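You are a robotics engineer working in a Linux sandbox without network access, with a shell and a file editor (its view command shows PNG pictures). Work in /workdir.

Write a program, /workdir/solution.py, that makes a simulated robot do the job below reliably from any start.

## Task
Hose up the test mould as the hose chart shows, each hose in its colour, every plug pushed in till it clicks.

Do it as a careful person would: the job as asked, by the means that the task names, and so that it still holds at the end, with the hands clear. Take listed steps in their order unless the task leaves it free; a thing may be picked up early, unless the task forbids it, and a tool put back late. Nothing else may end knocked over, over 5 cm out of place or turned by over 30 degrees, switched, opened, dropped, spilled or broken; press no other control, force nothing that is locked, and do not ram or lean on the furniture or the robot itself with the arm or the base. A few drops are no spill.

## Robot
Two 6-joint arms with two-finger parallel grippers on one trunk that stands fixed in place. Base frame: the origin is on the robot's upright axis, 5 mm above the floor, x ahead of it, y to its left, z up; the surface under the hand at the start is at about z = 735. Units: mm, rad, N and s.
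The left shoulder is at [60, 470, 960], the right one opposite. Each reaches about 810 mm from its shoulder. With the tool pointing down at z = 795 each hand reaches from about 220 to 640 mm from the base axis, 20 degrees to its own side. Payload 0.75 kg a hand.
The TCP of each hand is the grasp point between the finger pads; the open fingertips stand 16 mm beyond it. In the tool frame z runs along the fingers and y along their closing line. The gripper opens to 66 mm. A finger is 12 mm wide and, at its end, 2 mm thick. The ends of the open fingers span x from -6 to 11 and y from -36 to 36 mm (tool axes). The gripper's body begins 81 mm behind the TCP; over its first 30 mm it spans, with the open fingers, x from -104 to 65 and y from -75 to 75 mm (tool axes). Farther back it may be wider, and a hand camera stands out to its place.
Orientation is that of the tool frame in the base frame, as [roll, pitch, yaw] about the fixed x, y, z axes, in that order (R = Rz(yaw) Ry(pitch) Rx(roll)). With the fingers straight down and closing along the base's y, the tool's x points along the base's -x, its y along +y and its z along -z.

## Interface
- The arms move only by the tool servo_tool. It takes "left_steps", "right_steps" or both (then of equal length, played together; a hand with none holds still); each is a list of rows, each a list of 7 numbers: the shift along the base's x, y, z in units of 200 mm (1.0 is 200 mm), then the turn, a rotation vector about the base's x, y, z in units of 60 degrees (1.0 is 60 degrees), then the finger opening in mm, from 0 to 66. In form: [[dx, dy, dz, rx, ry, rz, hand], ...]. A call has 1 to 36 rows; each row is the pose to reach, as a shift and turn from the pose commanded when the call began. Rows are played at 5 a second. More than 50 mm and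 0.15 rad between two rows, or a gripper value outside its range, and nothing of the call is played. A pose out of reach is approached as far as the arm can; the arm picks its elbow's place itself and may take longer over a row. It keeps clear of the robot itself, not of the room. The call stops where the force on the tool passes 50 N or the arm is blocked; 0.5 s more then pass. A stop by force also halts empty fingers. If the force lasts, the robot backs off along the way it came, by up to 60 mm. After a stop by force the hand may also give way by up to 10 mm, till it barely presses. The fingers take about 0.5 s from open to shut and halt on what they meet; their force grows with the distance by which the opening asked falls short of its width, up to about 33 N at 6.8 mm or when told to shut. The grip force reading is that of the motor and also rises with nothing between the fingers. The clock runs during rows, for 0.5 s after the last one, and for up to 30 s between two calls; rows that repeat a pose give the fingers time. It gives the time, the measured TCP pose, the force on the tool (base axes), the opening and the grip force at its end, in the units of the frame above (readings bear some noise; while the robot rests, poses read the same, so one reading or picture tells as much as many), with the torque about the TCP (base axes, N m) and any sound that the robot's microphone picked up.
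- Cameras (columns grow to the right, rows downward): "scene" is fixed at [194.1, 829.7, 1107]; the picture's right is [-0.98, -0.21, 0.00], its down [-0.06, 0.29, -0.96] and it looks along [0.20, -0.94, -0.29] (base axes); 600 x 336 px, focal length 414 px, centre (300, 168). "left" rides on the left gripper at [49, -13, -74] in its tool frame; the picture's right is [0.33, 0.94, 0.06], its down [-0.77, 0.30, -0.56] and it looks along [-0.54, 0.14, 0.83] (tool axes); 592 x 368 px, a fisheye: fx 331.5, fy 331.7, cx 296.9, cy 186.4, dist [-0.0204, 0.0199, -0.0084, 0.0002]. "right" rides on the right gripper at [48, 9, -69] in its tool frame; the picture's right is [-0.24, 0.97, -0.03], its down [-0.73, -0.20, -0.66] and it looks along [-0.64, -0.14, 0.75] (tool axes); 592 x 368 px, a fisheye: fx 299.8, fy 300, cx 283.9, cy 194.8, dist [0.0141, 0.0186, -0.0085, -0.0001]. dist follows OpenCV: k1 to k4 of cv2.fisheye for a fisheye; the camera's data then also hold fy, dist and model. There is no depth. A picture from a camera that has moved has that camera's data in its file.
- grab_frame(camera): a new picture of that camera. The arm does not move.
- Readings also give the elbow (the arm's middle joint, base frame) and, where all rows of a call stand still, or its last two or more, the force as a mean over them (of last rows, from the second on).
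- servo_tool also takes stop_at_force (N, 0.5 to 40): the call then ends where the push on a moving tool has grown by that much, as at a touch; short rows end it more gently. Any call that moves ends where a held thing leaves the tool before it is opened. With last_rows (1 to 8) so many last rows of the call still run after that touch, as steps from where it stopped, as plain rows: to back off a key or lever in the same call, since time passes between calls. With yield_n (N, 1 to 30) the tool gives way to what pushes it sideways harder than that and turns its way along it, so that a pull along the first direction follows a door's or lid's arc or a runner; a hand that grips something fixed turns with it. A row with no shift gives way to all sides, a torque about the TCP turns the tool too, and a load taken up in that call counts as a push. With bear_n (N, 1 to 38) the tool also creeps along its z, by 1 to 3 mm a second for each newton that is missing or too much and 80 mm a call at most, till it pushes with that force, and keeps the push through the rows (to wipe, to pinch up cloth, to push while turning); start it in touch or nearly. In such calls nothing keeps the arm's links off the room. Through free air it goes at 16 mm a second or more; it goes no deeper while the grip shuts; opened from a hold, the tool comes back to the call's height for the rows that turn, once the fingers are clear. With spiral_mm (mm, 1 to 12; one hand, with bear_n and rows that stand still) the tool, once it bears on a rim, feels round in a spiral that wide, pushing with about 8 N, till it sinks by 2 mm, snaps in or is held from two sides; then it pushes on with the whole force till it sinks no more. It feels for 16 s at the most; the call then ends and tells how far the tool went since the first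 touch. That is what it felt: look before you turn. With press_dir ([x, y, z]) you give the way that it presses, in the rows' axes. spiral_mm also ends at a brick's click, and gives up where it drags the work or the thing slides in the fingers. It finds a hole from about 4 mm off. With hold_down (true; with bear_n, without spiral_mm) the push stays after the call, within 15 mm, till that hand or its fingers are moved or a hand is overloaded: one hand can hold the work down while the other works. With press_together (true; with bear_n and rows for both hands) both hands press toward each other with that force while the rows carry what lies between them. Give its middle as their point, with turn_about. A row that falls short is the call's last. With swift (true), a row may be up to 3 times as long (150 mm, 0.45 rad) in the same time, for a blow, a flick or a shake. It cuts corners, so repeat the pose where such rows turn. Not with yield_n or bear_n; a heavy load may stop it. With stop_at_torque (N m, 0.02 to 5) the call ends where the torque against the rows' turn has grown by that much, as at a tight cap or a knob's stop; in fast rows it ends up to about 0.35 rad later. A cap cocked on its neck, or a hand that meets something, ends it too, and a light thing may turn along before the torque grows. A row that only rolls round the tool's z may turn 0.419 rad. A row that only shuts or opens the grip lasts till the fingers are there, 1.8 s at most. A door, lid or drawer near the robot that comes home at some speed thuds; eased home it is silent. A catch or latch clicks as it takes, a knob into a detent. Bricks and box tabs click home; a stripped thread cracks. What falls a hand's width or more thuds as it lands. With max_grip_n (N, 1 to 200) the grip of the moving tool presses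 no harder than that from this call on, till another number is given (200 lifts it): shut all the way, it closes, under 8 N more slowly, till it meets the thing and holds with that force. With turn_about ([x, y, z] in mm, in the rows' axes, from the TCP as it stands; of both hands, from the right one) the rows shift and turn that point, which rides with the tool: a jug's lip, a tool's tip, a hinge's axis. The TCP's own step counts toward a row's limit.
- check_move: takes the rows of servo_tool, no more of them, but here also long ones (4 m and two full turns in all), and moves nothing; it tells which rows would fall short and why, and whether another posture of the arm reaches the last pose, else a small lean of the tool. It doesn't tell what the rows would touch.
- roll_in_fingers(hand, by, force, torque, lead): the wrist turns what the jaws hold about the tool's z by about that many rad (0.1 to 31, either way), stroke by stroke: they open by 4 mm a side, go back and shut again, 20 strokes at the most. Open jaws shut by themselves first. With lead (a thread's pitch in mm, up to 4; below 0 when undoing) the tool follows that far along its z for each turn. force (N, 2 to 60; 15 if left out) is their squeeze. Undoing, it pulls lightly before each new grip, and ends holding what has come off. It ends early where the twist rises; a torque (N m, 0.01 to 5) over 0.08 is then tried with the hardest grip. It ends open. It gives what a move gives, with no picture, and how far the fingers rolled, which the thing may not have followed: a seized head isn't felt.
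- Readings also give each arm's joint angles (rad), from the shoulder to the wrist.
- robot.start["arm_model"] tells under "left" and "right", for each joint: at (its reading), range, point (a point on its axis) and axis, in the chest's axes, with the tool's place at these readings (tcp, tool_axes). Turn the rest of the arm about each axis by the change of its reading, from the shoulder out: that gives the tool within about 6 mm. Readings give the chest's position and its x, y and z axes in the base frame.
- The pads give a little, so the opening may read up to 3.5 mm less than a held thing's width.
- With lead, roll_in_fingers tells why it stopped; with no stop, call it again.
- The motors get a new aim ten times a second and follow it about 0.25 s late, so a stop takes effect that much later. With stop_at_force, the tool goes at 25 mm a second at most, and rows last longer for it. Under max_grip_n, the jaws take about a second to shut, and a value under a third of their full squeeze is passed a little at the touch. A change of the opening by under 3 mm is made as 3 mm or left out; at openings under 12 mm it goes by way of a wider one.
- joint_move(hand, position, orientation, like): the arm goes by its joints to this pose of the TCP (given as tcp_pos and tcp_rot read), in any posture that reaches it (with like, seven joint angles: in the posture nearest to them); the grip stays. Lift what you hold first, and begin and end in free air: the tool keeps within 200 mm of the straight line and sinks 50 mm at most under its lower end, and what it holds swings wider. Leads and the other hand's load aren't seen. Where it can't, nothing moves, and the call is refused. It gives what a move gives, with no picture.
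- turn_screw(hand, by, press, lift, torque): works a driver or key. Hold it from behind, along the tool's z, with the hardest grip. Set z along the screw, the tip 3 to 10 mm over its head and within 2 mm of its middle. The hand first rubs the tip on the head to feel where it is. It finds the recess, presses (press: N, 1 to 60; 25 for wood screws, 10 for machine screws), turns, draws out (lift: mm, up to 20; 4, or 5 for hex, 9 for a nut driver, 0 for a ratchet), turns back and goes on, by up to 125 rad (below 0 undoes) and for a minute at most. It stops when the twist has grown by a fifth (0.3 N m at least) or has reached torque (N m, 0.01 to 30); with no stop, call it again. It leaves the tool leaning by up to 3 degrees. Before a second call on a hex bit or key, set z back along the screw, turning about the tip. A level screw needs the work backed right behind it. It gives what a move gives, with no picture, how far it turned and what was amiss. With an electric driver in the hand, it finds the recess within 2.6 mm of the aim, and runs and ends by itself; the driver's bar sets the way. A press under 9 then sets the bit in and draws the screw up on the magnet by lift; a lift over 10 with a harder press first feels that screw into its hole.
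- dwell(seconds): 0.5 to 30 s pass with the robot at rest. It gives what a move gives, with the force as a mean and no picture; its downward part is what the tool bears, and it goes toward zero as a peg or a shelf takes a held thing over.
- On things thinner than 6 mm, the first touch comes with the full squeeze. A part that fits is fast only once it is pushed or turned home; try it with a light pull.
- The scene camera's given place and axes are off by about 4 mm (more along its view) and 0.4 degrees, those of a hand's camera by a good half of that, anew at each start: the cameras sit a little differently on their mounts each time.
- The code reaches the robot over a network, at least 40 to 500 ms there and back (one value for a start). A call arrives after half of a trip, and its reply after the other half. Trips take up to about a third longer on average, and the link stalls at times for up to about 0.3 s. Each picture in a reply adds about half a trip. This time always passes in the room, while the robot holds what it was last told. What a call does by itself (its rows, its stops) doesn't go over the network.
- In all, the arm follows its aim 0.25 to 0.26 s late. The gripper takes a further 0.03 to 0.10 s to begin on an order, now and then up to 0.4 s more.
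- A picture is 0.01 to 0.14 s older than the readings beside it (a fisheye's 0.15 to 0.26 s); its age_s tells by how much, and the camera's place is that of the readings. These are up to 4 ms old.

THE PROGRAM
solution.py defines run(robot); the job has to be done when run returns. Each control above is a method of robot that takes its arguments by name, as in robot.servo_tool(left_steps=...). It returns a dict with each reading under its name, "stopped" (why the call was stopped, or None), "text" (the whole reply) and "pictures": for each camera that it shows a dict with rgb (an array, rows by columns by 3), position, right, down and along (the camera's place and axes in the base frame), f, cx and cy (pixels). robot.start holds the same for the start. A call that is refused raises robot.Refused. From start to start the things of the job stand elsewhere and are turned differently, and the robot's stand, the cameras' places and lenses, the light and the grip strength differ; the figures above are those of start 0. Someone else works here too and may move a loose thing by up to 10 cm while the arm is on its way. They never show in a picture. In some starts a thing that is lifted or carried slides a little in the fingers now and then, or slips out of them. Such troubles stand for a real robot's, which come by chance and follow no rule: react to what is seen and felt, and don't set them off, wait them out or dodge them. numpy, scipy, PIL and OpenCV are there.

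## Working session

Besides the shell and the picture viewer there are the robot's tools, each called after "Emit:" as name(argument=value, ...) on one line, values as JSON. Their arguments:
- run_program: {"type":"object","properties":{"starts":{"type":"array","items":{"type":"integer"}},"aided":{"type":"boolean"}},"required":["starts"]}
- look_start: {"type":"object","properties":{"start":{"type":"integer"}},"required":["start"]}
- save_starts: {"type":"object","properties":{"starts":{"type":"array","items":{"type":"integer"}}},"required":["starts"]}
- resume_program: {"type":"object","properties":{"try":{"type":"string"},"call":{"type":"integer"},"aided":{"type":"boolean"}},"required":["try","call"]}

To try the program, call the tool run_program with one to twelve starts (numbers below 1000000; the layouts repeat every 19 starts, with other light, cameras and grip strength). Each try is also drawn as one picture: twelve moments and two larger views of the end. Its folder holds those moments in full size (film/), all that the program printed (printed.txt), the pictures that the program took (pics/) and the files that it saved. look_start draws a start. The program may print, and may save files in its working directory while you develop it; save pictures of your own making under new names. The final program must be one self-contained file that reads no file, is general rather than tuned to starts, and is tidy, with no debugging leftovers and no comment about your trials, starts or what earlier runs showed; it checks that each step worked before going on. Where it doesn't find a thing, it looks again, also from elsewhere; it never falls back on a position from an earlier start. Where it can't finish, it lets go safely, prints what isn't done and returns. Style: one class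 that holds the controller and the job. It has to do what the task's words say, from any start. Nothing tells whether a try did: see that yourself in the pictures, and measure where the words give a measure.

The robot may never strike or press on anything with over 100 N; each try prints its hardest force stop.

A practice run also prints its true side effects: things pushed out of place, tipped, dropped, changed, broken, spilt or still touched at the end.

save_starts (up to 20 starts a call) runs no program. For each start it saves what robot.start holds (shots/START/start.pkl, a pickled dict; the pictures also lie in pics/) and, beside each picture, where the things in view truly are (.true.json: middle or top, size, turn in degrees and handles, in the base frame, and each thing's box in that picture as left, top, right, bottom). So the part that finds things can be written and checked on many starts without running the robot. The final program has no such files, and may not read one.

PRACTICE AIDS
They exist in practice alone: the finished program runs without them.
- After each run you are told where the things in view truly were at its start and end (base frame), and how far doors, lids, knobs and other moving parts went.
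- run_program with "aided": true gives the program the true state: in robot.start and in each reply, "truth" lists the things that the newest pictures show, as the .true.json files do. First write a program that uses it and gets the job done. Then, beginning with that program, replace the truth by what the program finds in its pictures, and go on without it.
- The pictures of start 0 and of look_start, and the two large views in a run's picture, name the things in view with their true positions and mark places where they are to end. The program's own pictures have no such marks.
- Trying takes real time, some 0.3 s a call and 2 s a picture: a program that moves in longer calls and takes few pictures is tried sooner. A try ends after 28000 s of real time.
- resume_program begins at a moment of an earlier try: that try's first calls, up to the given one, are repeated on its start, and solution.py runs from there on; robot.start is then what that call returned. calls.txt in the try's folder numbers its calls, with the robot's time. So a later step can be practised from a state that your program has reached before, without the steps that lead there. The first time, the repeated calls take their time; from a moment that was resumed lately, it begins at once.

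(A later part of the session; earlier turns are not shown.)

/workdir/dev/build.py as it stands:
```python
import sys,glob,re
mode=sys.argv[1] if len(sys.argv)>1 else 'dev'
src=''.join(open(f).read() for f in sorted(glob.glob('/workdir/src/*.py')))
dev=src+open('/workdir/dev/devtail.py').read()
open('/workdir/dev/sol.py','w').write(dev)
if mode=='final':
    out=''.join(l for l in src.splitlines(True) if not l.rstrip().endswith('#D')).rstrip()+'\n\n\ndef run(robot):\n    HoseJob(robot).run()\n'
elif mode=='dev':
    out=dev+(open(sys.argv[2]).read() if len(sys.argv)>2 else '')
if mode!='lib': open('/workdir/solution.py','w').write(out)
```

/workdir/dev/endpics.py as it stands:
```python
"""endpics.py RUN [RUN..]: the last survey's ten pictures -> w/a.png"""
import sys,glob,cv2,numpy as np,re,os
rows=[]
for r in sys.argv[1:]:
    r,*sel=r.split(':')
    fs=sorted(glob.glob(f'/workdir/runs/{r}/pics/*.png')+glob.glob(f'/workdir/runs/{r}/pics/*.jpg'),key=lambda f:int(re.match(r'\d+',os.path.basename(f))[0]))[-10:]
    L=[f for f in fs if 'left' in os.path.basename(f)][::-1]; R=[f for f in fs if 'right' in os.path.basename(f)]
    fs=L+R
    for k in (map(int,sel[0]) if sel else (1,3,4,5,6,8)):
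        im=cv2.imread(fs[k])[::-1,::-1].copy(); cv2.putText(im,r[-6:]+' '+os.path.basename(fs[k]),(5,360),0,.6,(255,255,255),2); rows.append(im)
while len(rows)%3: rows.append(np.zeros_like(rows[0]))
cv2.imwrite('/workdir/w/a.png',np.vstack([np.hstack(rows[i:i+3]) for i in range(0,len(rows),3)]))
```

View /workdir/w/a.png

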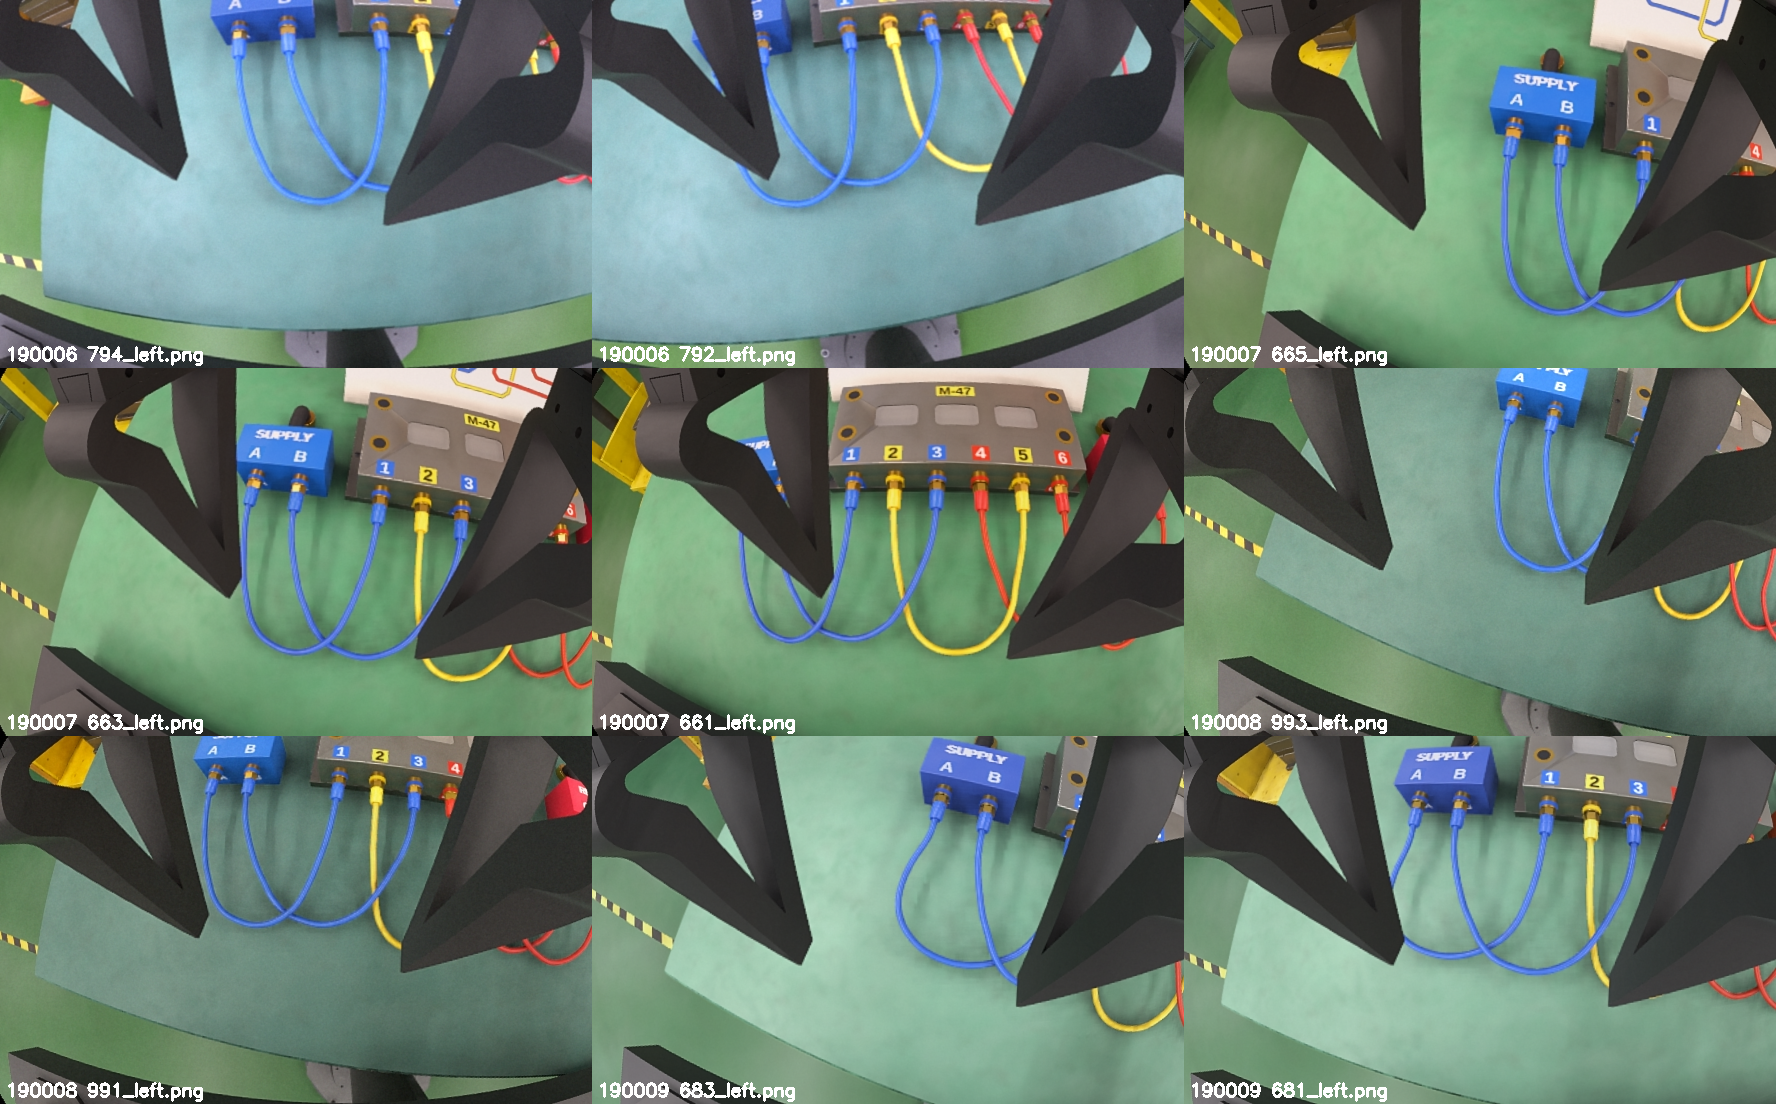

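Emit:
run_program(starts=[190012,190013,190014,190015,190016,190017,190018])

```text
start 190012: the program ran to its end; ended at 1314 s after 679 calls; force stops 5, the hardest at 50 N; side effects: none; picture: runs/026_start190012/film.png
truly, at the start (base frame, mm): blue water hose middle [315.0, 405.0, 736.0]; blue hose plug middle [407.0, 487.0, 739.0], turned -72.0 degrees; blue hose plug middle [438.0, 411.0, 739.0], turned -63.0 degrees; blue water hose middle [318.0, 186.0, 736.0]; blue hose plug middle [414.0, 108.0, 739.0], turned -144.0 degrees; blue hose plug middle [339.0, 63.0, 739.0], turned -149.0 degrees; yellow water hose middle [325.0, -105.0, 738.0]; yellow hose plug middle [409.0, -4.0, 740.0], turned -63.0 degrees; yellow hose plug middle [455.0, -116.0, 739.0], turned -71.0 degrees; red water hose middle [357.0, -39.0, 736.0]; red hose plug middle [466.0, 17.0, 739.0], turned -87.0 degrees; red hose plug middle [477.0, -64.0, 739.0], turned -78.0 degrees; red water hose middle [313.0, -239.0, 736.0]; red hose plug middle [421.0, -167.0, 739.0], turned -79.0 degrees; red hose plug middle [435.0, -274.0, 739.0], turned -82.0 degrees
truly, at the end (base frame, mm): blue water hose middle [382.0, 276.0, 761.0]; blue hose plug middle [493.0, 355.0, 778.0], turned -89.0 degrees; blue hose plug middle [496.0, 201.0, 778.0], turned -90.0 degrees; blue water hose middle [389.0, 197.0, 759.0]; blue hose plug middle [495.0, 297.0, 778.0], turned -88.0 degrees; blue hose plug middle [499.0, 97.0, 778.0], turned -90.0 degrees; yellow water hose middle [386.0, 70.0, 759.0]; yellow hose plug middle [497.0, 148.0, 778.0], turned -88.0 degrees; yellow hose plug middle [501.0, -7.0, 778.0], turned -88.0 degrees; red water hose middle [393.0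, -56.0, 761.0]; red hose plug middle [499.0, 45.0, 778.0], turned -88.0 degrees; red hose plug middle [503.0, -154.0, 778.0], turned -91.0 degrees; red water hose middle [390.0, -138.0, 764.0]; red hose plug middle [502.0, -59.0, 778.0], turned -89.0 degrees; red hose plug middle [504.0, -213.0, 778.0], turned -89.0 degrees

start 190013: the program ran to its end; ended at 1593 s after 850 calls; force stops 6, the hardest at 59 N; side effects: none; picture: runs/026_start190013/film.png
truly, at the start (base frame, mm): blue water hose middle [457.0, 328.0, 753.0]; blue hose plug middle [567.0, 408.0, 756.0], turned -79.0 degrees; blue hose plug middle [573.0, 257.0, 756.0], turned -96.0 degrees; blue water hose middle [375.0, 121.0, 753.0]; blue hose plug middle [488.0, 176.0, 756.0], turned -87.0 degrees; blue hose plug middle [492.0, 76.0, 756.0], turned -87.0 degrees; yellow water hose middle [355.0, -101.0, 757.0]; yellow hose plug middle [489.0, -93.0, 757.0], turned -114.0 degrees; yellow hose plug middle [418.0, -222.0, 756.0], turned -129.0 degrees; red water hose middle [271.0, -27.0, 753.0]; red hose plug middle [377.0, -66.0, 756.0], turned -131.0 degrees; red hose plug middle [367.0, -90.0, 756.0], turned -105.0 degrees; red water hose middle [291.0, -434.0, 753.0]; red hose plug middle [397.0, -368.0, 756.0], turned -82.0 degrees; red hose plug middle [411.0, -467.0, 756.0], turned -82.0 degrees
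truly, at the end (base frame, mm): blue water hose middle [448.0, 155.0, 774.0]; blue hose plug middle [570.0, 217.0, 792.0], turned -99.0 degrees; blue hose plug middle [544.0, 58.0, 792.0], turned -100.0 degrees; blue water hose middle [441.0, 78.0, 773.0]; blue hose plug middle [561.0, 163.0, 792.0], turned -97.0 degrees; blue hose plug middle [531.0, -37.0, 792.0], turned -101.0 degrees; yellow water hose middle [415.0, -46.0, 780.0]; yellow hose plug middle [537.0, 10.0, 792.0], turned -99.0 degrees; yellow hose plug middle [516.0, -133.0, 792.0], turned -99.0 degrees; red water hose middle [402.0, -170.0, 774.0]; red hose plug middle [523.0, -86.0, 792.0], turned -98.0 degrees; red hose plug middle [492.0, -287.0, 792.0], turned -100.0 degrees; red water hose middle [386.0, -244.0, 777.0]; red hose plug middle [508.0, -181.0, 792.0], turned -98.0 degrees

start 190014: the program ran to its end; ended at 1260 s after 553 calls; force stops 0; side effects: none; picture: runs/026_start190014/film.png
truly, at the start (base frame, mm): blue water hose middle [278.0, 484.0, 754.0]; blue hose plug middle [396.0, 500.0, 758.0], turned -107.0 degrees; blue hose plug middle [384.0, 407.0, 758.0], turned -116.0 degrees; blue water hose middle [273.0, 232.0, 754.0]; blue hose plug middle [380.0, 271.0, 758.0], turned -93.0 degrees; blue hose plug middle [393.0, 234.0, 758.0], turned -68.0 degrees; yellow water hose middle [292.0, 71.0, 754.0]; yellow hose plug middle [407.0, 138.0, 758.0], turned -82.0 degrees; yellow hose plug middle [409.0, 9.0, 758.0], turned -96.0 degrees; red water hose middle [297.0, -163.0, 754.0]; red hose plug middle [400.0, -97.0, 758.0], turned -79.0 degrees; red hose plug middle [416.0, -160.0, 758.0], turned -65.0 degrees; red water hose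 middle [268.0, -272.0, 754.0]; red hose plug middle [384.0, -249.0, 758.0], turned -98.0 degrees; red hose plug middle [381.0, -285.0, 758.0], turned -74.0 degrees; hose chart middle [719.0, 68.0, 884.0], turned -93.0 degrees
truly, at the end (base frame, mm): blue water hose middle [334.0, 283.0, 780.0]; blue hose plug middle [449.0, 358.0, 797.0], turned -93.0 degrees; blue water hose middle [335.0, 204.0, 781.0]; yellow water hose middle [327.0, 78.0, 776.0]; yellow hose plug middle [436.0, -4.0, 797.0], turned -93.0 degrees; red water hose middle [326.0, -45.0, 779.0]; red hose plug middle [438.0, 48.0, 797.0], turned -91.0 degrees; red hose plug middle [430.0, -151.0, 797.0], turned -93.0 degrees; red water hose middle [318.0, -128.0, 780.0]; red hose plug middle [434.0, -57.0, 797.0], turned -91.0 degrees; red hose plug middle [428.0, -210.0, 797.0], turned -93.0 degrees; hose chart middle [719.0, 68.0, 884.0], turned -93.0 degrees

start 190015: the program ran to its end; ended at 1233 s after 613 calls; force stops 0; side effects: none; picture: runs/026_start190015/film.png
truly, at the start (base frame, mm): blue water hose middle [373.0, 255.0, 754.0]; blue hose plug middle [451.0, 354.0, 758.0], turned -61.0 degrees; blue hose plug middle [498.0, 266.0, 758.0], turned -61.0 degrees; blue water hose middle [270.0, 186.0, 760.0]; blue hose plug middle [392.0, 243.0, 758.0], turned -91.0 degrees; blue hose plug middle [374.0, 99.0, 758.0], turned -105.0 degrees; yellow water hose middle [357.0, 121.0, 754.0]; yellow hose plug middle [470.0, 177.0, 758.0], turned -87.0 degrees; yellow hose plug middle [475.0, 77.0, 758.0], turned -87.0 degrees; red water hose middle [313.0, -152.0, 759.0]; red hose plug middle [302.0, -21.0, 758.0], turned -19.0 degrees; red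 hose plug middle [424.0, -77.0, 758.0], turned -32.0 degrees; red water hose middle [347.0, -208.0, 754.0]; red hose plug middle [462.0, -157.0, 758.0], turned -90.0 degrees; red hose plug middle [463.0, -257.0, 758.0], turned -90.0 degrees
truly, at the end (base frame, mm): blue water hose middle [410.0, 203.0, 775.0]; blue hose plug middle [515.0, 290.0, 794.0], turned -86.0 degrees; blue hose plug middle [525.0, 131.0, 794.0], turned -87.0 degrees; blue water hose middle [418.0, 125.0, 781.0]; blue hose plug middle [518.0, 234.0, 794.0], turned -86.0 degrees; blue hose plug middle [532.0, 32.0, 794.0], turned -86.0 degrees; yellow water hose middle [422.0, -2.0, 778.0]; yellow hose plug middle [529.0, 81.0, 794.0], turned -87.0 degrees; yellow hose plug middle [539.0, -66.0, 794.0], turned -87.0 degrees; red water hose middle [436.0, -126.0, 779.0]; red hose plug middle [536.0, -18.0, 794.0], turned -84.0 degrees; red hose plug middle [550.0, -219.0, 794.0], turned -88.0 degrees; red water hose middle [438.0, -203.0, 776.0]; red hose plug middle [543.0, -115.0, 794.0], turned -86.0 degrees; red hose plug middle [554.0, -274.0, 794.0], turned -87.0 degrees

start 190016: the program ran to its end; ended at 1920 s after 904 calls; force stops 0; side effects: none; picture: runs/026_start190016/film.png
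truly, at the start (base frame, mm): blue water hose middle [407.0, 308.0, 744.0]; blue hose plug middle [527.0, 296.0, 747.0], turned -117.0 degrees; blue hose plug middle [503.0, 240.0, 747.0], turned -103.0 degrees; blue water hose middle [374.0, 55.0, 744.0]; blue hose plug middle [486.0, 96.0, 747.0], turned -92.0 degrees; blue hose plug middle [492.0, 32.0, 747.0], turned -77.0 degrees; yellow water hose middle [322.0, -75.0, 744.0]; yellow hose plug middle [447.0, -113.0, 747.0], turned -129.0 degrees; yellow hose plug middle [375.0, -186.0, 747.0], turned -130.0 degrees; red water hose middle [322.0, -195.0, 747.0]; red hose plug middle [448.0, -148.0, 748.0], turned -97.0 degrees; red hose plug middle [423.0, -274.0, 747.0], turned -94.0 degrees; red water hose middle [320.0, -353.0, 744.0]; red hose plug middle [439.0, -349.0, 747.0], turned -120.0 degrees; red hose plug middle [416.0, -440.0, 747.0], turned -110.0 degrees
truly, at the end (base frame, mm): blue water hose middle [413.0, 114.0, 769.0]; blue hose plug middle [536.0, 176.0, 784.0], turned -101.0 degrees; blue hose plug middle [511.0, 20.0, 785.0], turned -100.0 degrees; blue water hose middle [404.0, 39.0, 771.0]; blue hose plug middle [527.0, 120.0, 785.0], turned -99.0 degrees; blue hose plug middle [495.0, -79.0, 784.0], turned -100.0 degrees; yellow water hose middle [380.0, -86.0, 764.0]; yellow hose plug middle [502.0, -30.0, 784.0], turned -97.0 degrees; yellow hose plug middle [478.0, -178.0, 784.0], turned -99.0 degrees; red water hose middle [364.0, -210.0, 768.0]; red hose plug middle [486.0, -129.0, 785.0], turned -98.0 degrees; red hose plug middle [453.0, -327.0, 784.0], turned -100.0 degrees; red water hose middle [347.0, -289.0, 767.0]; red hose plug middle [470.0, -227.0, 784.0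], turned -99.0 degrees; red hose plug middle [444.0, -383.0, 784.0], turned -98.0 degrees

start 190017: the program ran to its end; ended at 1283 s after 659 calls; force stops 1, the hardest at 50 N; side effects: none; picture: runs/026_start190017/film.png
truly, at the start (base frame, mm): blue water hose middle [359.0, 387.0, 753.0]; blue hose plug middle [496.0, 374.0, 757.0], turned -117.0 degrees; blue hose plug middle [404.0, 256.0, 757.0], turned -139.0 degrees; blue water hose middle [263.0, 79.0, 755.0]; blue hose plug middle [405.0, 114.0, 757.0], turned -100.0 degrees; blue hose plug middle [325.0, -51.0, 758.0], turned -129.0 degrees; yellow water hose middle [355.0, -27.0, 753.0]; yellow hose plug middle [452.0, 56.0, 757.0], turned -72.0 degrees; yellow hose plug middle [482.0, -39.0, 757.0], turned -72.0 degrees; red water hose middle [353.0, -175.0, 756.0]; red hose plug middle [453.0, -102.0, 757.0], turned -75.0 degrees; red hose plug middle [474.0, -174.0, 758.0], turned -66.0 degrees; red water hose middle [334.0, -263.0, 758.0]; red hose plug middle [446.0, -286.0, 759.0], turned -116.0 degrees; red hose plug middle [416.0, -350.0, 757.0], turned -118.0 degrees
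truly, at the end (base frame, mm): blue water hose middle [386.0, 189.0, 784.0]; blue hose plug middle [500.0, 264.0, 797.0], turned -90.0 degrees; blue hose plug middle [500.0, 114.0, 797.0], turned -91.0 degrees; blue water hose middle [390.0, 102.0, 785.0]; blue hose plug middle [500.0, 203.0, 797.0], turned -89.0 degrees; blue hose plug middle [500.0, 6.0, 797.0], turned -91.0 degrees; yellow water hose middle [388.0, -20.0, 774.0]; yellow hose plug middle [500.0, 59.0, 797.0], turned -89.0 degrees; yellow hose plug middle [500.0, -102.0, 797.0], turned -91.0 degrees; red water hose middle [390.0, -147.0, 778.0]; red hose plug middle [500.0, -49.0, 797.0], turned -88.0 degrees; red hose plug middle [499.0, -245.0, 797.0], turned -92.0 degrees; red water hose middle [390.0, -224.0, 783.0]; red hose plug middle [499.0, -156.0, 798.0], turned -90.0 degrees; red hose plug middle [499.0, -306.0, 797.0], turned -92.0 degrees

start 190018: the program ran to its end; ended at 1528 s after 788 calls; force stops 0; side effects: none; picture: runs/026_start190018/film.png
truly, at the start (base frame, mm): blue water hose middle [340.0, 298.0, 751.0]; blue hose plug middle [414.0, 401.0, 754.0], turned -60.0 degrees; blue hose plug middle [470.0, 302.0, 754.0], turned -65.0 degrees; blue water hose middle [285.0, 90.0, 753.0]; blue hose plug middle [388.0, 159.0, 754.0], turned -80.0 degrees; blue hose plug middle [408.0, 63.0, 754.0], turned -79.0 degrees; yellow water hose middle [283.0, 65.0, 754.0]; yellow hose plug middle [390.0, 134.0, 754.0], turned -80.0 degrees; yellow hose plug middle [403.0, 41.0, 755.0], turned -77.0 degrees; red water hose middle [317.0, -27.0, 751.0]; red hose plug middle [451.0, -2.0, 754.0], turned -116.0 degrees; red hose plug middle [404.0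, -104.0, 754.0], turned -121.0 degrees; red water hose middle [353.0, -247.0, 751.0]; red hose plug middle [453.0, -173.0, 754.0], turned -78.0 degrees; red hose plug middle [479.0, -272.0, 754.0], turned -78.0 degrees
truly, at the end (base frame, mm): blue water hose middle [395.0, 271.0, 772.0]; blue hose plug middle [501.0, 357.0, 791.0], turned -86.0 degrees; blue hose plug middle [511.0, 201.0, 791.0], turned -88.0 degrees; blue water hose middle [402.0, 195.0, 778.0]; blue hose plug middle [504.0, 301.0, 791.0], turned -85.0 degrees; blue hose plug middle [516.0, 100.0, 792.0], turned -88.0 degrees; yellow water hose middle [405.0, 66.0, 774.0]; yellow hose plug middle [513.0, 150.0, 791.0], turned -88.0 degrees; yellow hose plug middle [520.0, 0.0, 792.0], turned -87.0 degrees; red water hose middle [420.0, -72.0, 774.0]; red hose plug middle [519.0, 49.0, 791.0], turned -86.0 degrees; red hose plug middle [529.0, -151.0, 791.0], turned -89.0 degrees; red water hose middle [417.0, -135.0, 775.0]; red hose plug middle [524.0, -51.0, 791.0], turned -85.0 degrees; red hose plug middle [533.0, -208.0, 791.0], turned -87.0 degrees
```

```bash
cd /workdir; cat runs/026_*/printed.txt; python3 dev/endpics.py 026_start190013:678 026_start190014:234; cat runs/026_start190013/pics/$(ls runs/026_start190013/pics | grep json | sed -n 50p)
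```

```text
{"position": [334.4, 418.4, 1113.6], "right": [-0.336, 0.9399, 0.0599], "down": [0.924, 0.3166, 0.2142], "along": [0.1824, 0.1273, -0.975], "f": 298.8, "cx": 296.8, "cy": 178.6, "fy": 298.9, "dist": [0.0244, 0.0093, -0.0109, 0.0012], "model": "fisheye", "age_s": 0.204}
```

View /workdir/w/a.png

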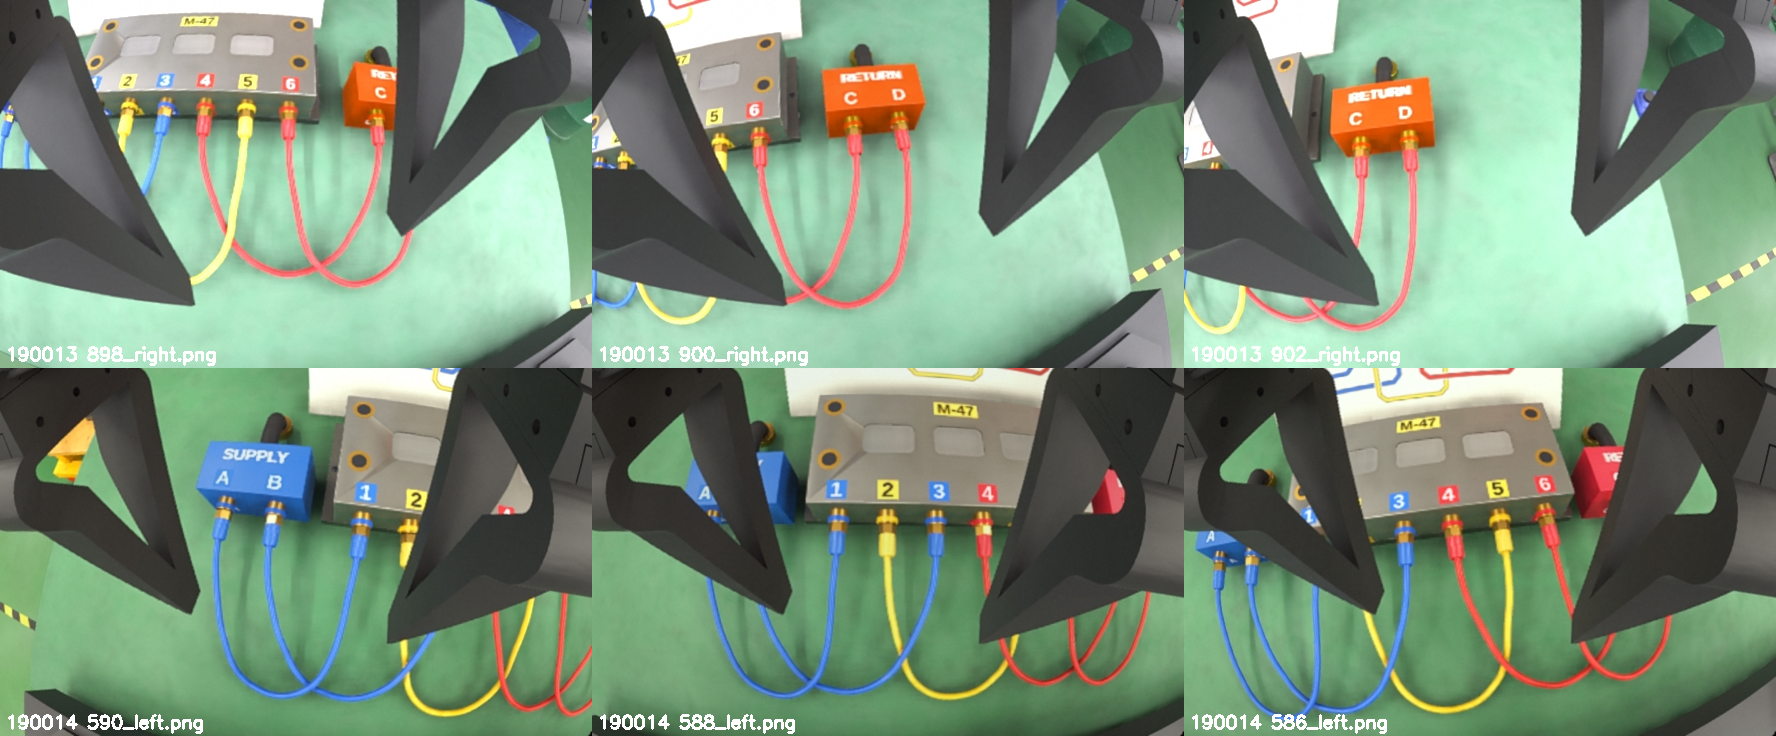

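```bash
cd /workdir; cp -r src w/src_final1; python3 dev/build.py dev; python3 -m py_compile solution.py
```

```text
(no output)
```

Emit:
run_program(starts=[190012,190013,190008,190016,190018,190006], aided=true)

```text
start 190012: the program ran to its end; ended at 1091 s after 564 calls; force stops 0; side effects: none; picture: runs/027_start190012/film.png
truly, at the start (base frame, mm): blue water hose middle [315.0, 405.0, 736.0]; blue hose plug middle [407.0, 487.0, 739.0], turned -72.0 degrees; blue hose plug middle [438.0, 411.0, 739.0], turned -63.0 degrees; blue water hose middle [318.0, 186.0, 736.0]; blue hose plug middle [414.0, 108.0, 739.0], turned -144.0 degrees; blue hose plug middle [339.0, 63.0, 739.0], turned -149.0 degrees; yellow water hose middle [325.0, -105.0, 738.0]; yellow hose plug middle [409.0, -4.0, 740.0], turned -63.0 degrees; yellow hose plug middle [455.0, -116.0, 739.0], turned -71.0 degrees; red water hose middle [357.0, -39.0, 736.0]; red hose plug middle [466.0, 17.0, 739.0], turned -87.0 degrees; red hose plug middle [477.0, -64.0, 739.0], turned -78.0 degrees; red water hose middle [313.0, -239.0, 736.0]; red hose plug middle [421.0, -167.0, 739.0], turned -79.0 degrees; red hose plug middle [435.0, -274.0, 739.0], turned -82.0 degrees
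truly, at the end (base frame, mm): blue water hose middle [382.0, 275.0, 762.0]; blue hose plug middle [492.0, 355.0, 778.0], turned -88.0 degrees; blue hose plug middle [497.0, 201.0, 778.0], turned -89.0 degrees; blue water hose middle [389.0, 196.0, 758.0]; blue hose plug middle [494.0, 296.0, 778.0], turned -88.0 degrees; blue hose plug middle [498.0, 97.0, 778.0], turned -90.0 degrees; yellow water hose middle [386.0, 70.0, 761.0]; yellow hose plug middle [498.0, 149.0, 778.0], turned -88.0 degrees; yellow hose plug middle [500.0, -6.0, 778.0], turned -91.0 degrees; red water hose middle [393.0, -56.0, 764.0]; red hose plug middle [500.0, 45.0, 778.0], turned -88.0 degrees; red hose plug middle [503.0, -155.0, 778.0], turned -90.0 degrees; red water hose middle [390.0, -137.0, 765.0]; red hose plug middle [502.0, -59.0, 778.0], turned -89.0 degrees; red hose plug middle [505.0, -213.0, 778.0], turned -89.0 degrees

start 190013: the program ran to its end; ended at 1066 s after 566 calls; force stops 0; side effects: none; picture: runs/027_start190013/film.png
truly, at the start (base frame, mm): blue water hose middle [457.0, 328.0, 753.0]; blue hose plug middle [567.0, 408.0, 756.0], turned -79.0 degrees; blue hose plug middle [573.0, 257.0, 756.0], turned -96.0 degrees; blue water hose middle [375.0, 121.0, 753.0]; blue hose plug middle [488.0, 176.0, 756.0], turned -87.0 degrees; blue hose plug middle [492.0, 76.0, 756.0], turned -87.0 degrees; yellow water hose middle [355.0, -101.0, 757.0]; yellow hose plug middle [489.0, -93.0, 757.0], turned -114.0 degrees; yellow hose plug middle [418.0, -222.0, 756.0], turned -129.0 degrees; red water hose middle [271.0, -27.0, 753.0]; red hose plug middle [377.0, -66.0, 756.0], turned -131.0 degrees; red hose plug middle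 [367.0, -90.0, 756.0], turned -105.0 degrees; red water hose middle [291.0, -434.0, 753.0]; red hose plug middle [397.0, -368.0, 756.0], turned -82.0 degrees; red hose plug middle [411.0, -467.0, 756.0], turned -82.0 degrees
truly, at the end (base frame, mm): blue water hose middle [449.0, 154.0, 775.0]; blue hose plug middle [570.0, 217.0, 792.0], turned -99.0 degrees; blue hose plug middle [546.0, 57.0, 792.0], turned -100.0 degrees; blue water hose middle [440.0, 79.0, 775.0]; blue hose plug middle [561.0, 163.0, 792.0], turned -98.0 degrees; blue hose plug middle [530.0, -37.0, 792.0], turned -101.0 degrees; yellow water hose middle [415.0, -45.0, 780.0]; yellow hose plug middle [537.0, 10.0, 792.0], turned -98.0 degrees; yellow hose plug middle [514.0, -133.0, 792.0], turned -99.0 degrees; red water hose middle [403.0, -170.0, 774.0]; red hose plug middle [523.0, -86.0, 792.0], turned -98.0 degrees; red hose plug middle [492.0, -287.0, 792.0], turned -99.0 degrees; red water hose middle [386.0, -244.0, 776.0]; red hose plug middle [508.0, -181.0, 792.0], turned -99.0 degrees

start 190008: the program ran to its end; ended at 1418 s after 670 calls; force stops 0; side effects: none; picture: runs/027_start190008/film.png
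truly, at the start (base frame, mm): blue water hose middle [338.0, 326.0, 745.0]; blue hose plug middle [429.0, 250.0, 745.0], turned -152.0 degrees; blue hose plug middle [381.0, 219.0, 745.0], turned -137.0 degrees; blue water hose middle [406.0, 247.0, 741.0]; blue hose plug middle [524.0, 279.0, 744.0], turned -99.0 degrees; blue hose plug middle [514.0, 183.0, 744.0], turned -99.0 degrees; yellow water hose middle [431.0, 116.0, 741.0]; yellow hose plug middle [528.0, 16.0, 744.0], turned -160.0 degrees; yellow hose plug middle [368.0, -6.0, 744.0], turned 177.0 degrees; red water hose middle [296.0, -213.0, 741.0]; red hose plug middle [386.0, -130.0, 744.0], turned -73.0 degrees; red hose plug middle [425.0, -233.0, 744.0], turned -77.0 degrees; red water hose middle [405.0, -384.0, 741.0]; red hose plug middle [525.0, -350.0, 744.0], turned -94.0 degrees; red hose plug middle [513.0, -429.0, 744.0], turned -87.0 degrees
truly, at the end (base frame, mm): blue water hose middle [449.0, 210.0, 764.0]; blue hose plug middle [545.0, 112.0, 778.0], turned -99.0 degrees; blue water hose middle [442.0, 139.0, 763.0]; blue hose plug middle [530.0, 21.0, 779.0], turned -101.0 degrees; yellow water hose middle [418.0, 15.0, 759.0]; yellow hose plug middle [538.0, 66.0, 779.0], turned -99.0 degrees; yellow hose plug middle [516.0, -71.0, 779.0], turned -99.0 degrees; red water hose middle [403.0, -111.0, 763.0]; red hose plug middle [523.0, -26.0, 779.0], turned -97.0 degrees; red hose plug middle [492.0, -228.0, 779.0], turned -100.0 degrees; red water hose middle [388.0, -181.0, 763.0]; red hose plug middle [509.0, -117.0, 779.0], turned -98.0 degrees; red hose plug middle [484.0, -280.0, 778.0], turned -99.0 degrees

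start 190016: the program ran to its end; ended at 1215 s after 569 calls; force stops 0; side effects: none; picture: runs/027_start190016/film.png
truly, at the start (base frame, mm): blue water hose middle [407.0, 308.0, 744.0]; blue hose plug middle [527.0, 296.0, 747.0], turned -117.0 degrees; blue hose plug middle [503.0, 240.0, 747.0], turned -103.0 degrees; blue water hose middle [374.0, 55.0, 744.0]; blue hose plug middle [486.0, 96.0, 747.0], turned -92.0 degrees; blue hose plug middle [492.0, 32.0, 747.0], turned -77.0 degrees; yellow water hose middle [322.0, -75.0, 744.0]; yellow hose plug middle [447.0, -113.0, 747.0], turned -129.0 degrees; yellow hose plug middle [375.0, -186.0, 747.0], turned -130.0 degrees; red water hose middle [322.0, -195.0, 747.0]; red hose plug middle [448.0, -148.0, 748.0], turned -97.0 degrees; red hose plug middle [423.0, -274.0, 747.0], turned -94.0 degrees; red water hose middle [320.0, -353.0, 744.0]; red hose plug middle [439.0, -349.0, 747.0], turned -120.0 degrees; red hose plug middle [416.0, -440.0, 747.0], turned -110.0 degrees
truly, at the end (base frame, mm): blue water hose middle [413.0, 115.0, 770.0]; blue hose plug middle [536.0, 176.0, 785.0], turned -99.0 degrees; blue hose plug middle [511.0, 20.0, 784.0], turned -100.0 degrees; blue water hose middle [404.0, 38.0, 771.0]; blue hose plug middle [527.0, 120.0, 784.0], turned -98.0 degrees; blue hose plug middle [495.0, -79.0, 784.0], turned -100.0 degrees; yellow water hose middle [381.0, -85.0, 764.0]; yellow hose plug middle [502.0, -30.0, 784.0], turned -98.0 degrees; yellow hose plug middle [478.0, -178.0, 784.0], turned -99.0 degrees; red water hose middle [364.0, -211.0, 767.0]; red hose plug middle [486.0, -129.0, 785.0], turned -99.0 degrees; red hose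 plug middle [454.0, -328.0, 784.0], turned -100.0 degrees; red water hose middle [347.0, -289.0, 769.0]; red hose plug middle [470.0, -227.0, 784.0], turned -99.0 degrees; red hose plug middle [445.0, -383.0, 784.0], turned -100.0 degrees

start 190018: the program ran to its end; ended at 2080 s after 1093 calls; force stops 0; side effects: none; picture: runs/027_start190018/film.png
truly, at the start (base frame, mm): blue water hose middle [340.0, 298.0, 751.0]; blue hose plug middle [414.0, 401.0, 754.0], turned -60.0 degrees; blue hose plug middle [470.0, 302.0, 754.0], turned -65.0 degrees; blue water hose middle [285.0, 90.0, 753.0]; blue hose plug middle [388.0, 159.0, 754.0], turned -80.0 degrees; blue hose plug middle [408.0, 63.0, 754.0], turned -79.0 degrees; yellow water hose middle [283.0, 65.0, 754.0]; yellow hose plug middle [390.0, 134.0, 754.0], turned -80.0 degrees; yellow hose plug middle [403.0, 41.0, 755.0], turned -77.0 degrees; red water hose middle [317.0, -27.0, 751.0]; red hose plug middle [451.0, -2.0, 754.0], turned -116.0 degrees; red hose plug middle [404.0, -104.0, 754.0], turned -121.0 degrees; red water hose middle [353.0, -247.0, 751.0]; red hose plug middle [453.0, -173.0, 754.0], turned -78.0 degrees; red hose plug middle [479.0, -272.0, 754.0], turned -78.0 degrees
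truly, at the end (base frame, mm): blue water hose middle [395.0, 271.0, 773.0]; blue hose plug middle [502.0, 357.0, 791.0], turned -86.0 degrees; blue hose plug middle [511.0, 201.0, 791.0], turned -88.0 degrees; blue water hose middle [402.0, 194.0, 780.0]; blue hose plug middle [505.0, 301.0, 791.0], turned -85.0 degrees; blue hose plug middle [516.0, 100.0, 791.0], turned -86.0 degrees; yellow water hose middle [406.0, 69.0, 774.0]; yellow hose plug middle [513.0, 150.0, 791.0], turned -86.0 degrees; yellow hose plug middle [521.0, 0.0, 791.0], turned -89.0 degrees; red water hose middle [422.0, -73.0, 771.0]; red hose plug middle [519.0, 49.0, 791.0], turned -85.0 degrees; red hose plug middle [530.0, -151.0, 791.0], turned -88.0 degrees; red water hose middle [416.0, -134.0, 776.0]; red hose plug middle [524.0, -51.0, 791.0], turned -86.0 degrees; red hose plug middle [532.0, -208.0, 791.0], turned -86.0 degrees

start 190006: the program ran to its end; ended at 1708 s after 794 calls; force stops 0; side effects: none; picture: runs/027_start190006/film.png
truly, at the start (base frame, mm): blue water hose middle [369.0, 288.0, 752.0]; blue hose plug middle [488.0, 306.0, 755.0], turned -104.0 degrees; blue hose plug middle [475.0, 218.0, 755.0], turned -109.0 degrees; blue water hose middle [372.0, 115.0, 752.0]; blue hose plug middle [492.0, 173.0, 755.0], turned -91.0 degrees; blue hose plug middle [478.0, 29.0, 755.0], turned -105.0 degrees; yellow water hose middle [397.0, -37.0, 755.0]; yellow hose plug middle [522.0, -36.0, 756.0], turned -115.0 degrees; yellow hose plug middle [481.0, -126.0, 755.0], turned -115.0 degrees; red water hose middle [274.0, -64.0, 752.0]; red hose plug middle [412.0, -64.0, 755.0], turned -110.0 degrees; red hose plug middle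 [333.0, -180.0, 755.0], turned -127.0 degrees; red water hose middle [430.0, -432.0, 752.0]; red hose plug middle [466.0, -306.0, 755.0], turned -48.0 degrees; red hose plug middle [555.0, -396.0, 755.0], turned -45.0 degrees
truly, at the end (base frame, mm): blue water hose middle [426.0, 115.0, 781.0]; blue hose plug middle [542.0, 44.0, 792.0], turned -88.0 degrees; blue water hose middle [434.0, 40.0, 781.0]; blue hose plug middle [536.0, 147.0, 792.0], turned -86.0 degrees; blue hose plug middle [548.0, -55.0, 792.0], turned -87.0 degrees; yellow water hose middle [439.0, -89.0, 776.0]; yellow hose plug middle [545.0, -6.0, 792.0], turned -86.0 degrees; yellow hose plug middle [553.0, -154.0, 792.0], turned -88.0 degrees; red water hose middle [449.0, -211.0, 776.0]; red hose plug middle [551.0, -105.0, 792.0], turned -86.0 degrees; red hose plug middle [561.0, -306.0, 792.0], turned -89.0 degrees; red water hose middle [450.0, -290.0, 772.0]; red hose plug middle [556.0, -203.0, 792.0], turned -86.0 degrees; red hose plug middle [565.0, -362.0, 792.0], turned -87.0 degrees
```

```bash
cd /workdir && cp w/final_v1.py solution.py; for s in 190018 190006 190008; do python3 dev/lg.py 027_start$s | cut -c1-330; done
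```

```text
== 027_start190018
  ok 84:1/23 134:A/27 181:6/23 231:D/23
280  B L 15 [374 158 751] 10 | sight [-0 -1 2] [-0 -3] 9 0.56 | down [-1.9 -0.4 1.1] [-9 7 14] 26 side 0 0 | grip 16.7 0.958 [2.8 0 10.4] 15.4 | in 16.7 [2.8 0.7 -1.2] [-0.4 0.4] 0.55 | pushed False 12 [3.7 -1.3 -0.4] | in 16.7 [0.1 -0.2 0.4] [-0.1 -1] 0.56 | pushed True 23 [19.7 -0.2 0.6]
342  3 L 15 [379 82 752] -55 | sight [-0 0 3] [0 -7] 11 0.55 | down [1.7 -0.6 1.4] [-4 5 9] 30 side 0 0 | grip 14.4 0.958 [5.9 0 9.8] 15.7 | in 14.4 [1 -0.3 5.5] [1.7 0.6] 0.52 | !blk368 | pushed False 27 [22.5 -1.2 0.8] | in 5.3 [-12.4 4.3 1.7] [-0.7 -0.8] 0.17 | in 5.3 [-19.5 3 6.5] [-0.6 1.9] 0.18
394  3 L 15 [452 109 753] -33 | sight [-0 0 4] [0 -11] 13 0.51 | down [-0.8 2.2 -4.1] [-5 5 3] 30 side 0 0 | grip 14.4 0.958 [1.3 0 4.5] 14.7 | in 14.4 [1.6 0.2 3] [0.7 -4.5] 0.55 | !blk422 | pushed False 27 [24.9 -1.1 1.3] | in 14.4 [-12.5 -0.4 -4.5] [1.9 7.7] 0.49 | in 14.4 [-0.5 0.2 -0.3] [1.2 1.4] 0.51 | !blk442 | pushed Fal
529 AGAIN 
549 SHIFT 3 L [420 103 753] [353 160 752] | down [2.1 -0.3 -0.1] [-1 1 8] 26 side 0 0 | hose grip 4.6 | hose drag [-56 -21 0]
  ok 581:4/19 627:C/23
678  3 L 15 [344 88 752] -67 | sight [0 -0 3] [1 -5] 11 0.49 | down [-1 0.9 1.5] [-8 10 14] 30 side 0 0 | grip 16.0 0.958 [5 0 10.1] 15.5 | in 14.8 [3.1 0.2 1.7] [0.9 3.1] 0.5 | pushed False 23 [18.4 -0.2 -1.4] | !blk717 | pushed False 27 [9.1 -1.4 -1.2]
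  ok 740:5/19
786  2 L 15 [401 152 752] 48 | sight [0 -1 1] [0 -5] 10 0.56 | down [0.9 -3.1 1.4] [-5 3 8] 30 side 0 0 | grip 16.7 0.958 [1.9 0 10.6] 15.0 | in 16.7 [1.7 0.6 1.4] [-0.4 -3.8] 0.51 | pushed False 12 [2.3 2.9 0.1] | in 16.7 [-0.3 0.4 0.6] [-1 -0.9] 0.52 | pushed True 23 [21 0.1 2]
846  3 L 15 [497 101 789] 1 | sight [-1 -0 3] [-1 -9] 49 0.59 | down [2.5 -1.4 -2.6] [2 -1 3] 30 side -20 0 | grip 14.4 0.958 [5.1 0 5.1] 15.3 | !STOP858 | lost 14.4 [-6.8 4.8 -2.2]
881 SHIFT 3 L [495 102 790] [464 104 752] | down [-1.6 -2.4 1.6] [-10 8 12] 26 side 0 0 | hose grip 4.9 | hose drag [-85 -31 0]
910  3 L 15 [496 102 789] -3 | sight [-1 -0 2] [1 -4] 47 0.55 | down [-0.2 0.3 -3.1] [-1 0 2] 30 side -20 0 | grip 14.4 0.958 [2.2 0 5.8] 15.2 | !STOP921 | lost 14.4 [-5.6 6.1 -2]
944  3 L 15 [495 102 790] -4 | sight [-0 -0 2] [1 -6] 49 0.58 | down [0.6 -0.8 -2.5] [0 1 2] 30 side -20 0 | grip 14.4 0.958 [3 0 5.8] 15.4 | !STOP955 | lost 14.4 [-6.3 6.2 -2.9]
978 SHIFT 3 L [495 103 790] [463 105 752] | down [-0.3 -2.2 1.5] [-8 7 9] 26 side 0 0 | hose grip 3.8
1006  3 L 15 [494 103 791] -4 | sight [0 -0 1] [1 -5] 49 0.58 | down [1.6 -2 -0.9] [1 -2 2] 30 side -20 0 | grip 14.4 0.958 [5.1 0 6.9] 15.3 | !STOP1018 | lost 14.4 [-7 6 -0.4]
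  ok 1041:3/27
1093 END 123456ABCD
== 027_start190006
  ok 84:5/19
133 AGAIN 
  ok 153:2/19
199 AGAIN 
  ok 219:6/23
265 AGAIN 
  ok 285:D/19
328 AGAIN 
  ok 348:C/19 397:4/19 445:B/23
495  3 L 40 [475 24 756] -15 | sight [2 1 -1] [0 -1] 8 0.46 | down [-0.1 -2.2 1.8] [-7 8 8] 30 side 0 0 | grip 16.2 0.947 [6.6 0 9.6] 40.7 | in 16.2 [-0.3 0.4 -0.6] [-1.8 3.4] 0.44 | !blk519 | pushed False 19 [11.3 0.6 -1] | !LEFT522 | in 0.0 [-4.2 0.7 -9.9] [-2.7 25.9] 0.04 | in 0.0 [-6.9 0.4 -9.1] [-2.5 26.4] 0.04
545 AGAIN 
565 SHIFT 3 L [511 -43 777] [370 5 756] | down [-0.7 1.3 1.8] [-6 10 9] 26 side -10 0 | hose grip 3.6
595 AGAIN 
615 SHIFT 3 L [510 -43 779] [368 7 756] | down [1.8 -1.3 1.7] [-6 9 10] 26 side -5 0 | hose grip 4.3 | hose drag [-60 104 0]
  ok 645:3/23 694:1/19 739:A/27
794 END 123456ABCD
== 027_start190008
  ok 84:5/15 129:2/15
173  4 R 20 [370 -134 744] 16 | sight [-1 -0 0] [1 -3] 10 0.43 | down [-2.8 0.9 2.4] [-13 -11 22] 29 side 0 0 | grip 15.5 0.881 [3.4 0 12] 20.5 | in 15.3 [2.8 -0.3 -1] [1.1 4.4] 0.48 | pushed False 12 [2.4 0.5 -1.7] | in 15.1 [0.6 -0.1 2.5] [0.8 -5.5] 0.48 | in 15.1 [-0.3 -0 -0.6] [1.1 1.7] 0.49 | pushed False 12 [0.8 -1.2 -1.5]
  ok 250:C/15 295:3/15 340:B/15
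388 SHIFT 6 R [507 -350 745] [462 -347 743] | down [1.1 0.7 0.5] [-1 -0 9] 26 side 0 0 | hose grip 6.3 | hose drag [-92 77 0]
418 SHIFT A L [469 175 744] [410 243 743] | down [0.7 -0.1 -0.1] [-7 5 10] 26 side -5 0 | hose grip 4.8 | hose drag [21 118 0]
  ok 451:A/12 496:1/15 542:6/15
590  D R 15 [402 -283 745] -47 | sight [2 -2 -5] [0 1] 6 0.44 | down [1.2 2 2.8] [-8 -3 17] 29 side 0 0 | grip 15.8 0.881 [3.3 0 11.4] 15.5 | in 15.3 [-1.1 -1.3 0.9] [3.4 1] 0.47 | pushed False 12 [2.1 0.1 -0.8] | in 15.1 [-0.2 0.3 0.4] [2.7 -0.6] 0.47 | pushed False 12 [0.6 -0 -0.8] | in 15.1 [-0 0.1 0] [2.4 -0] 0.47 | pushed T
670 END 123456ABCD
```

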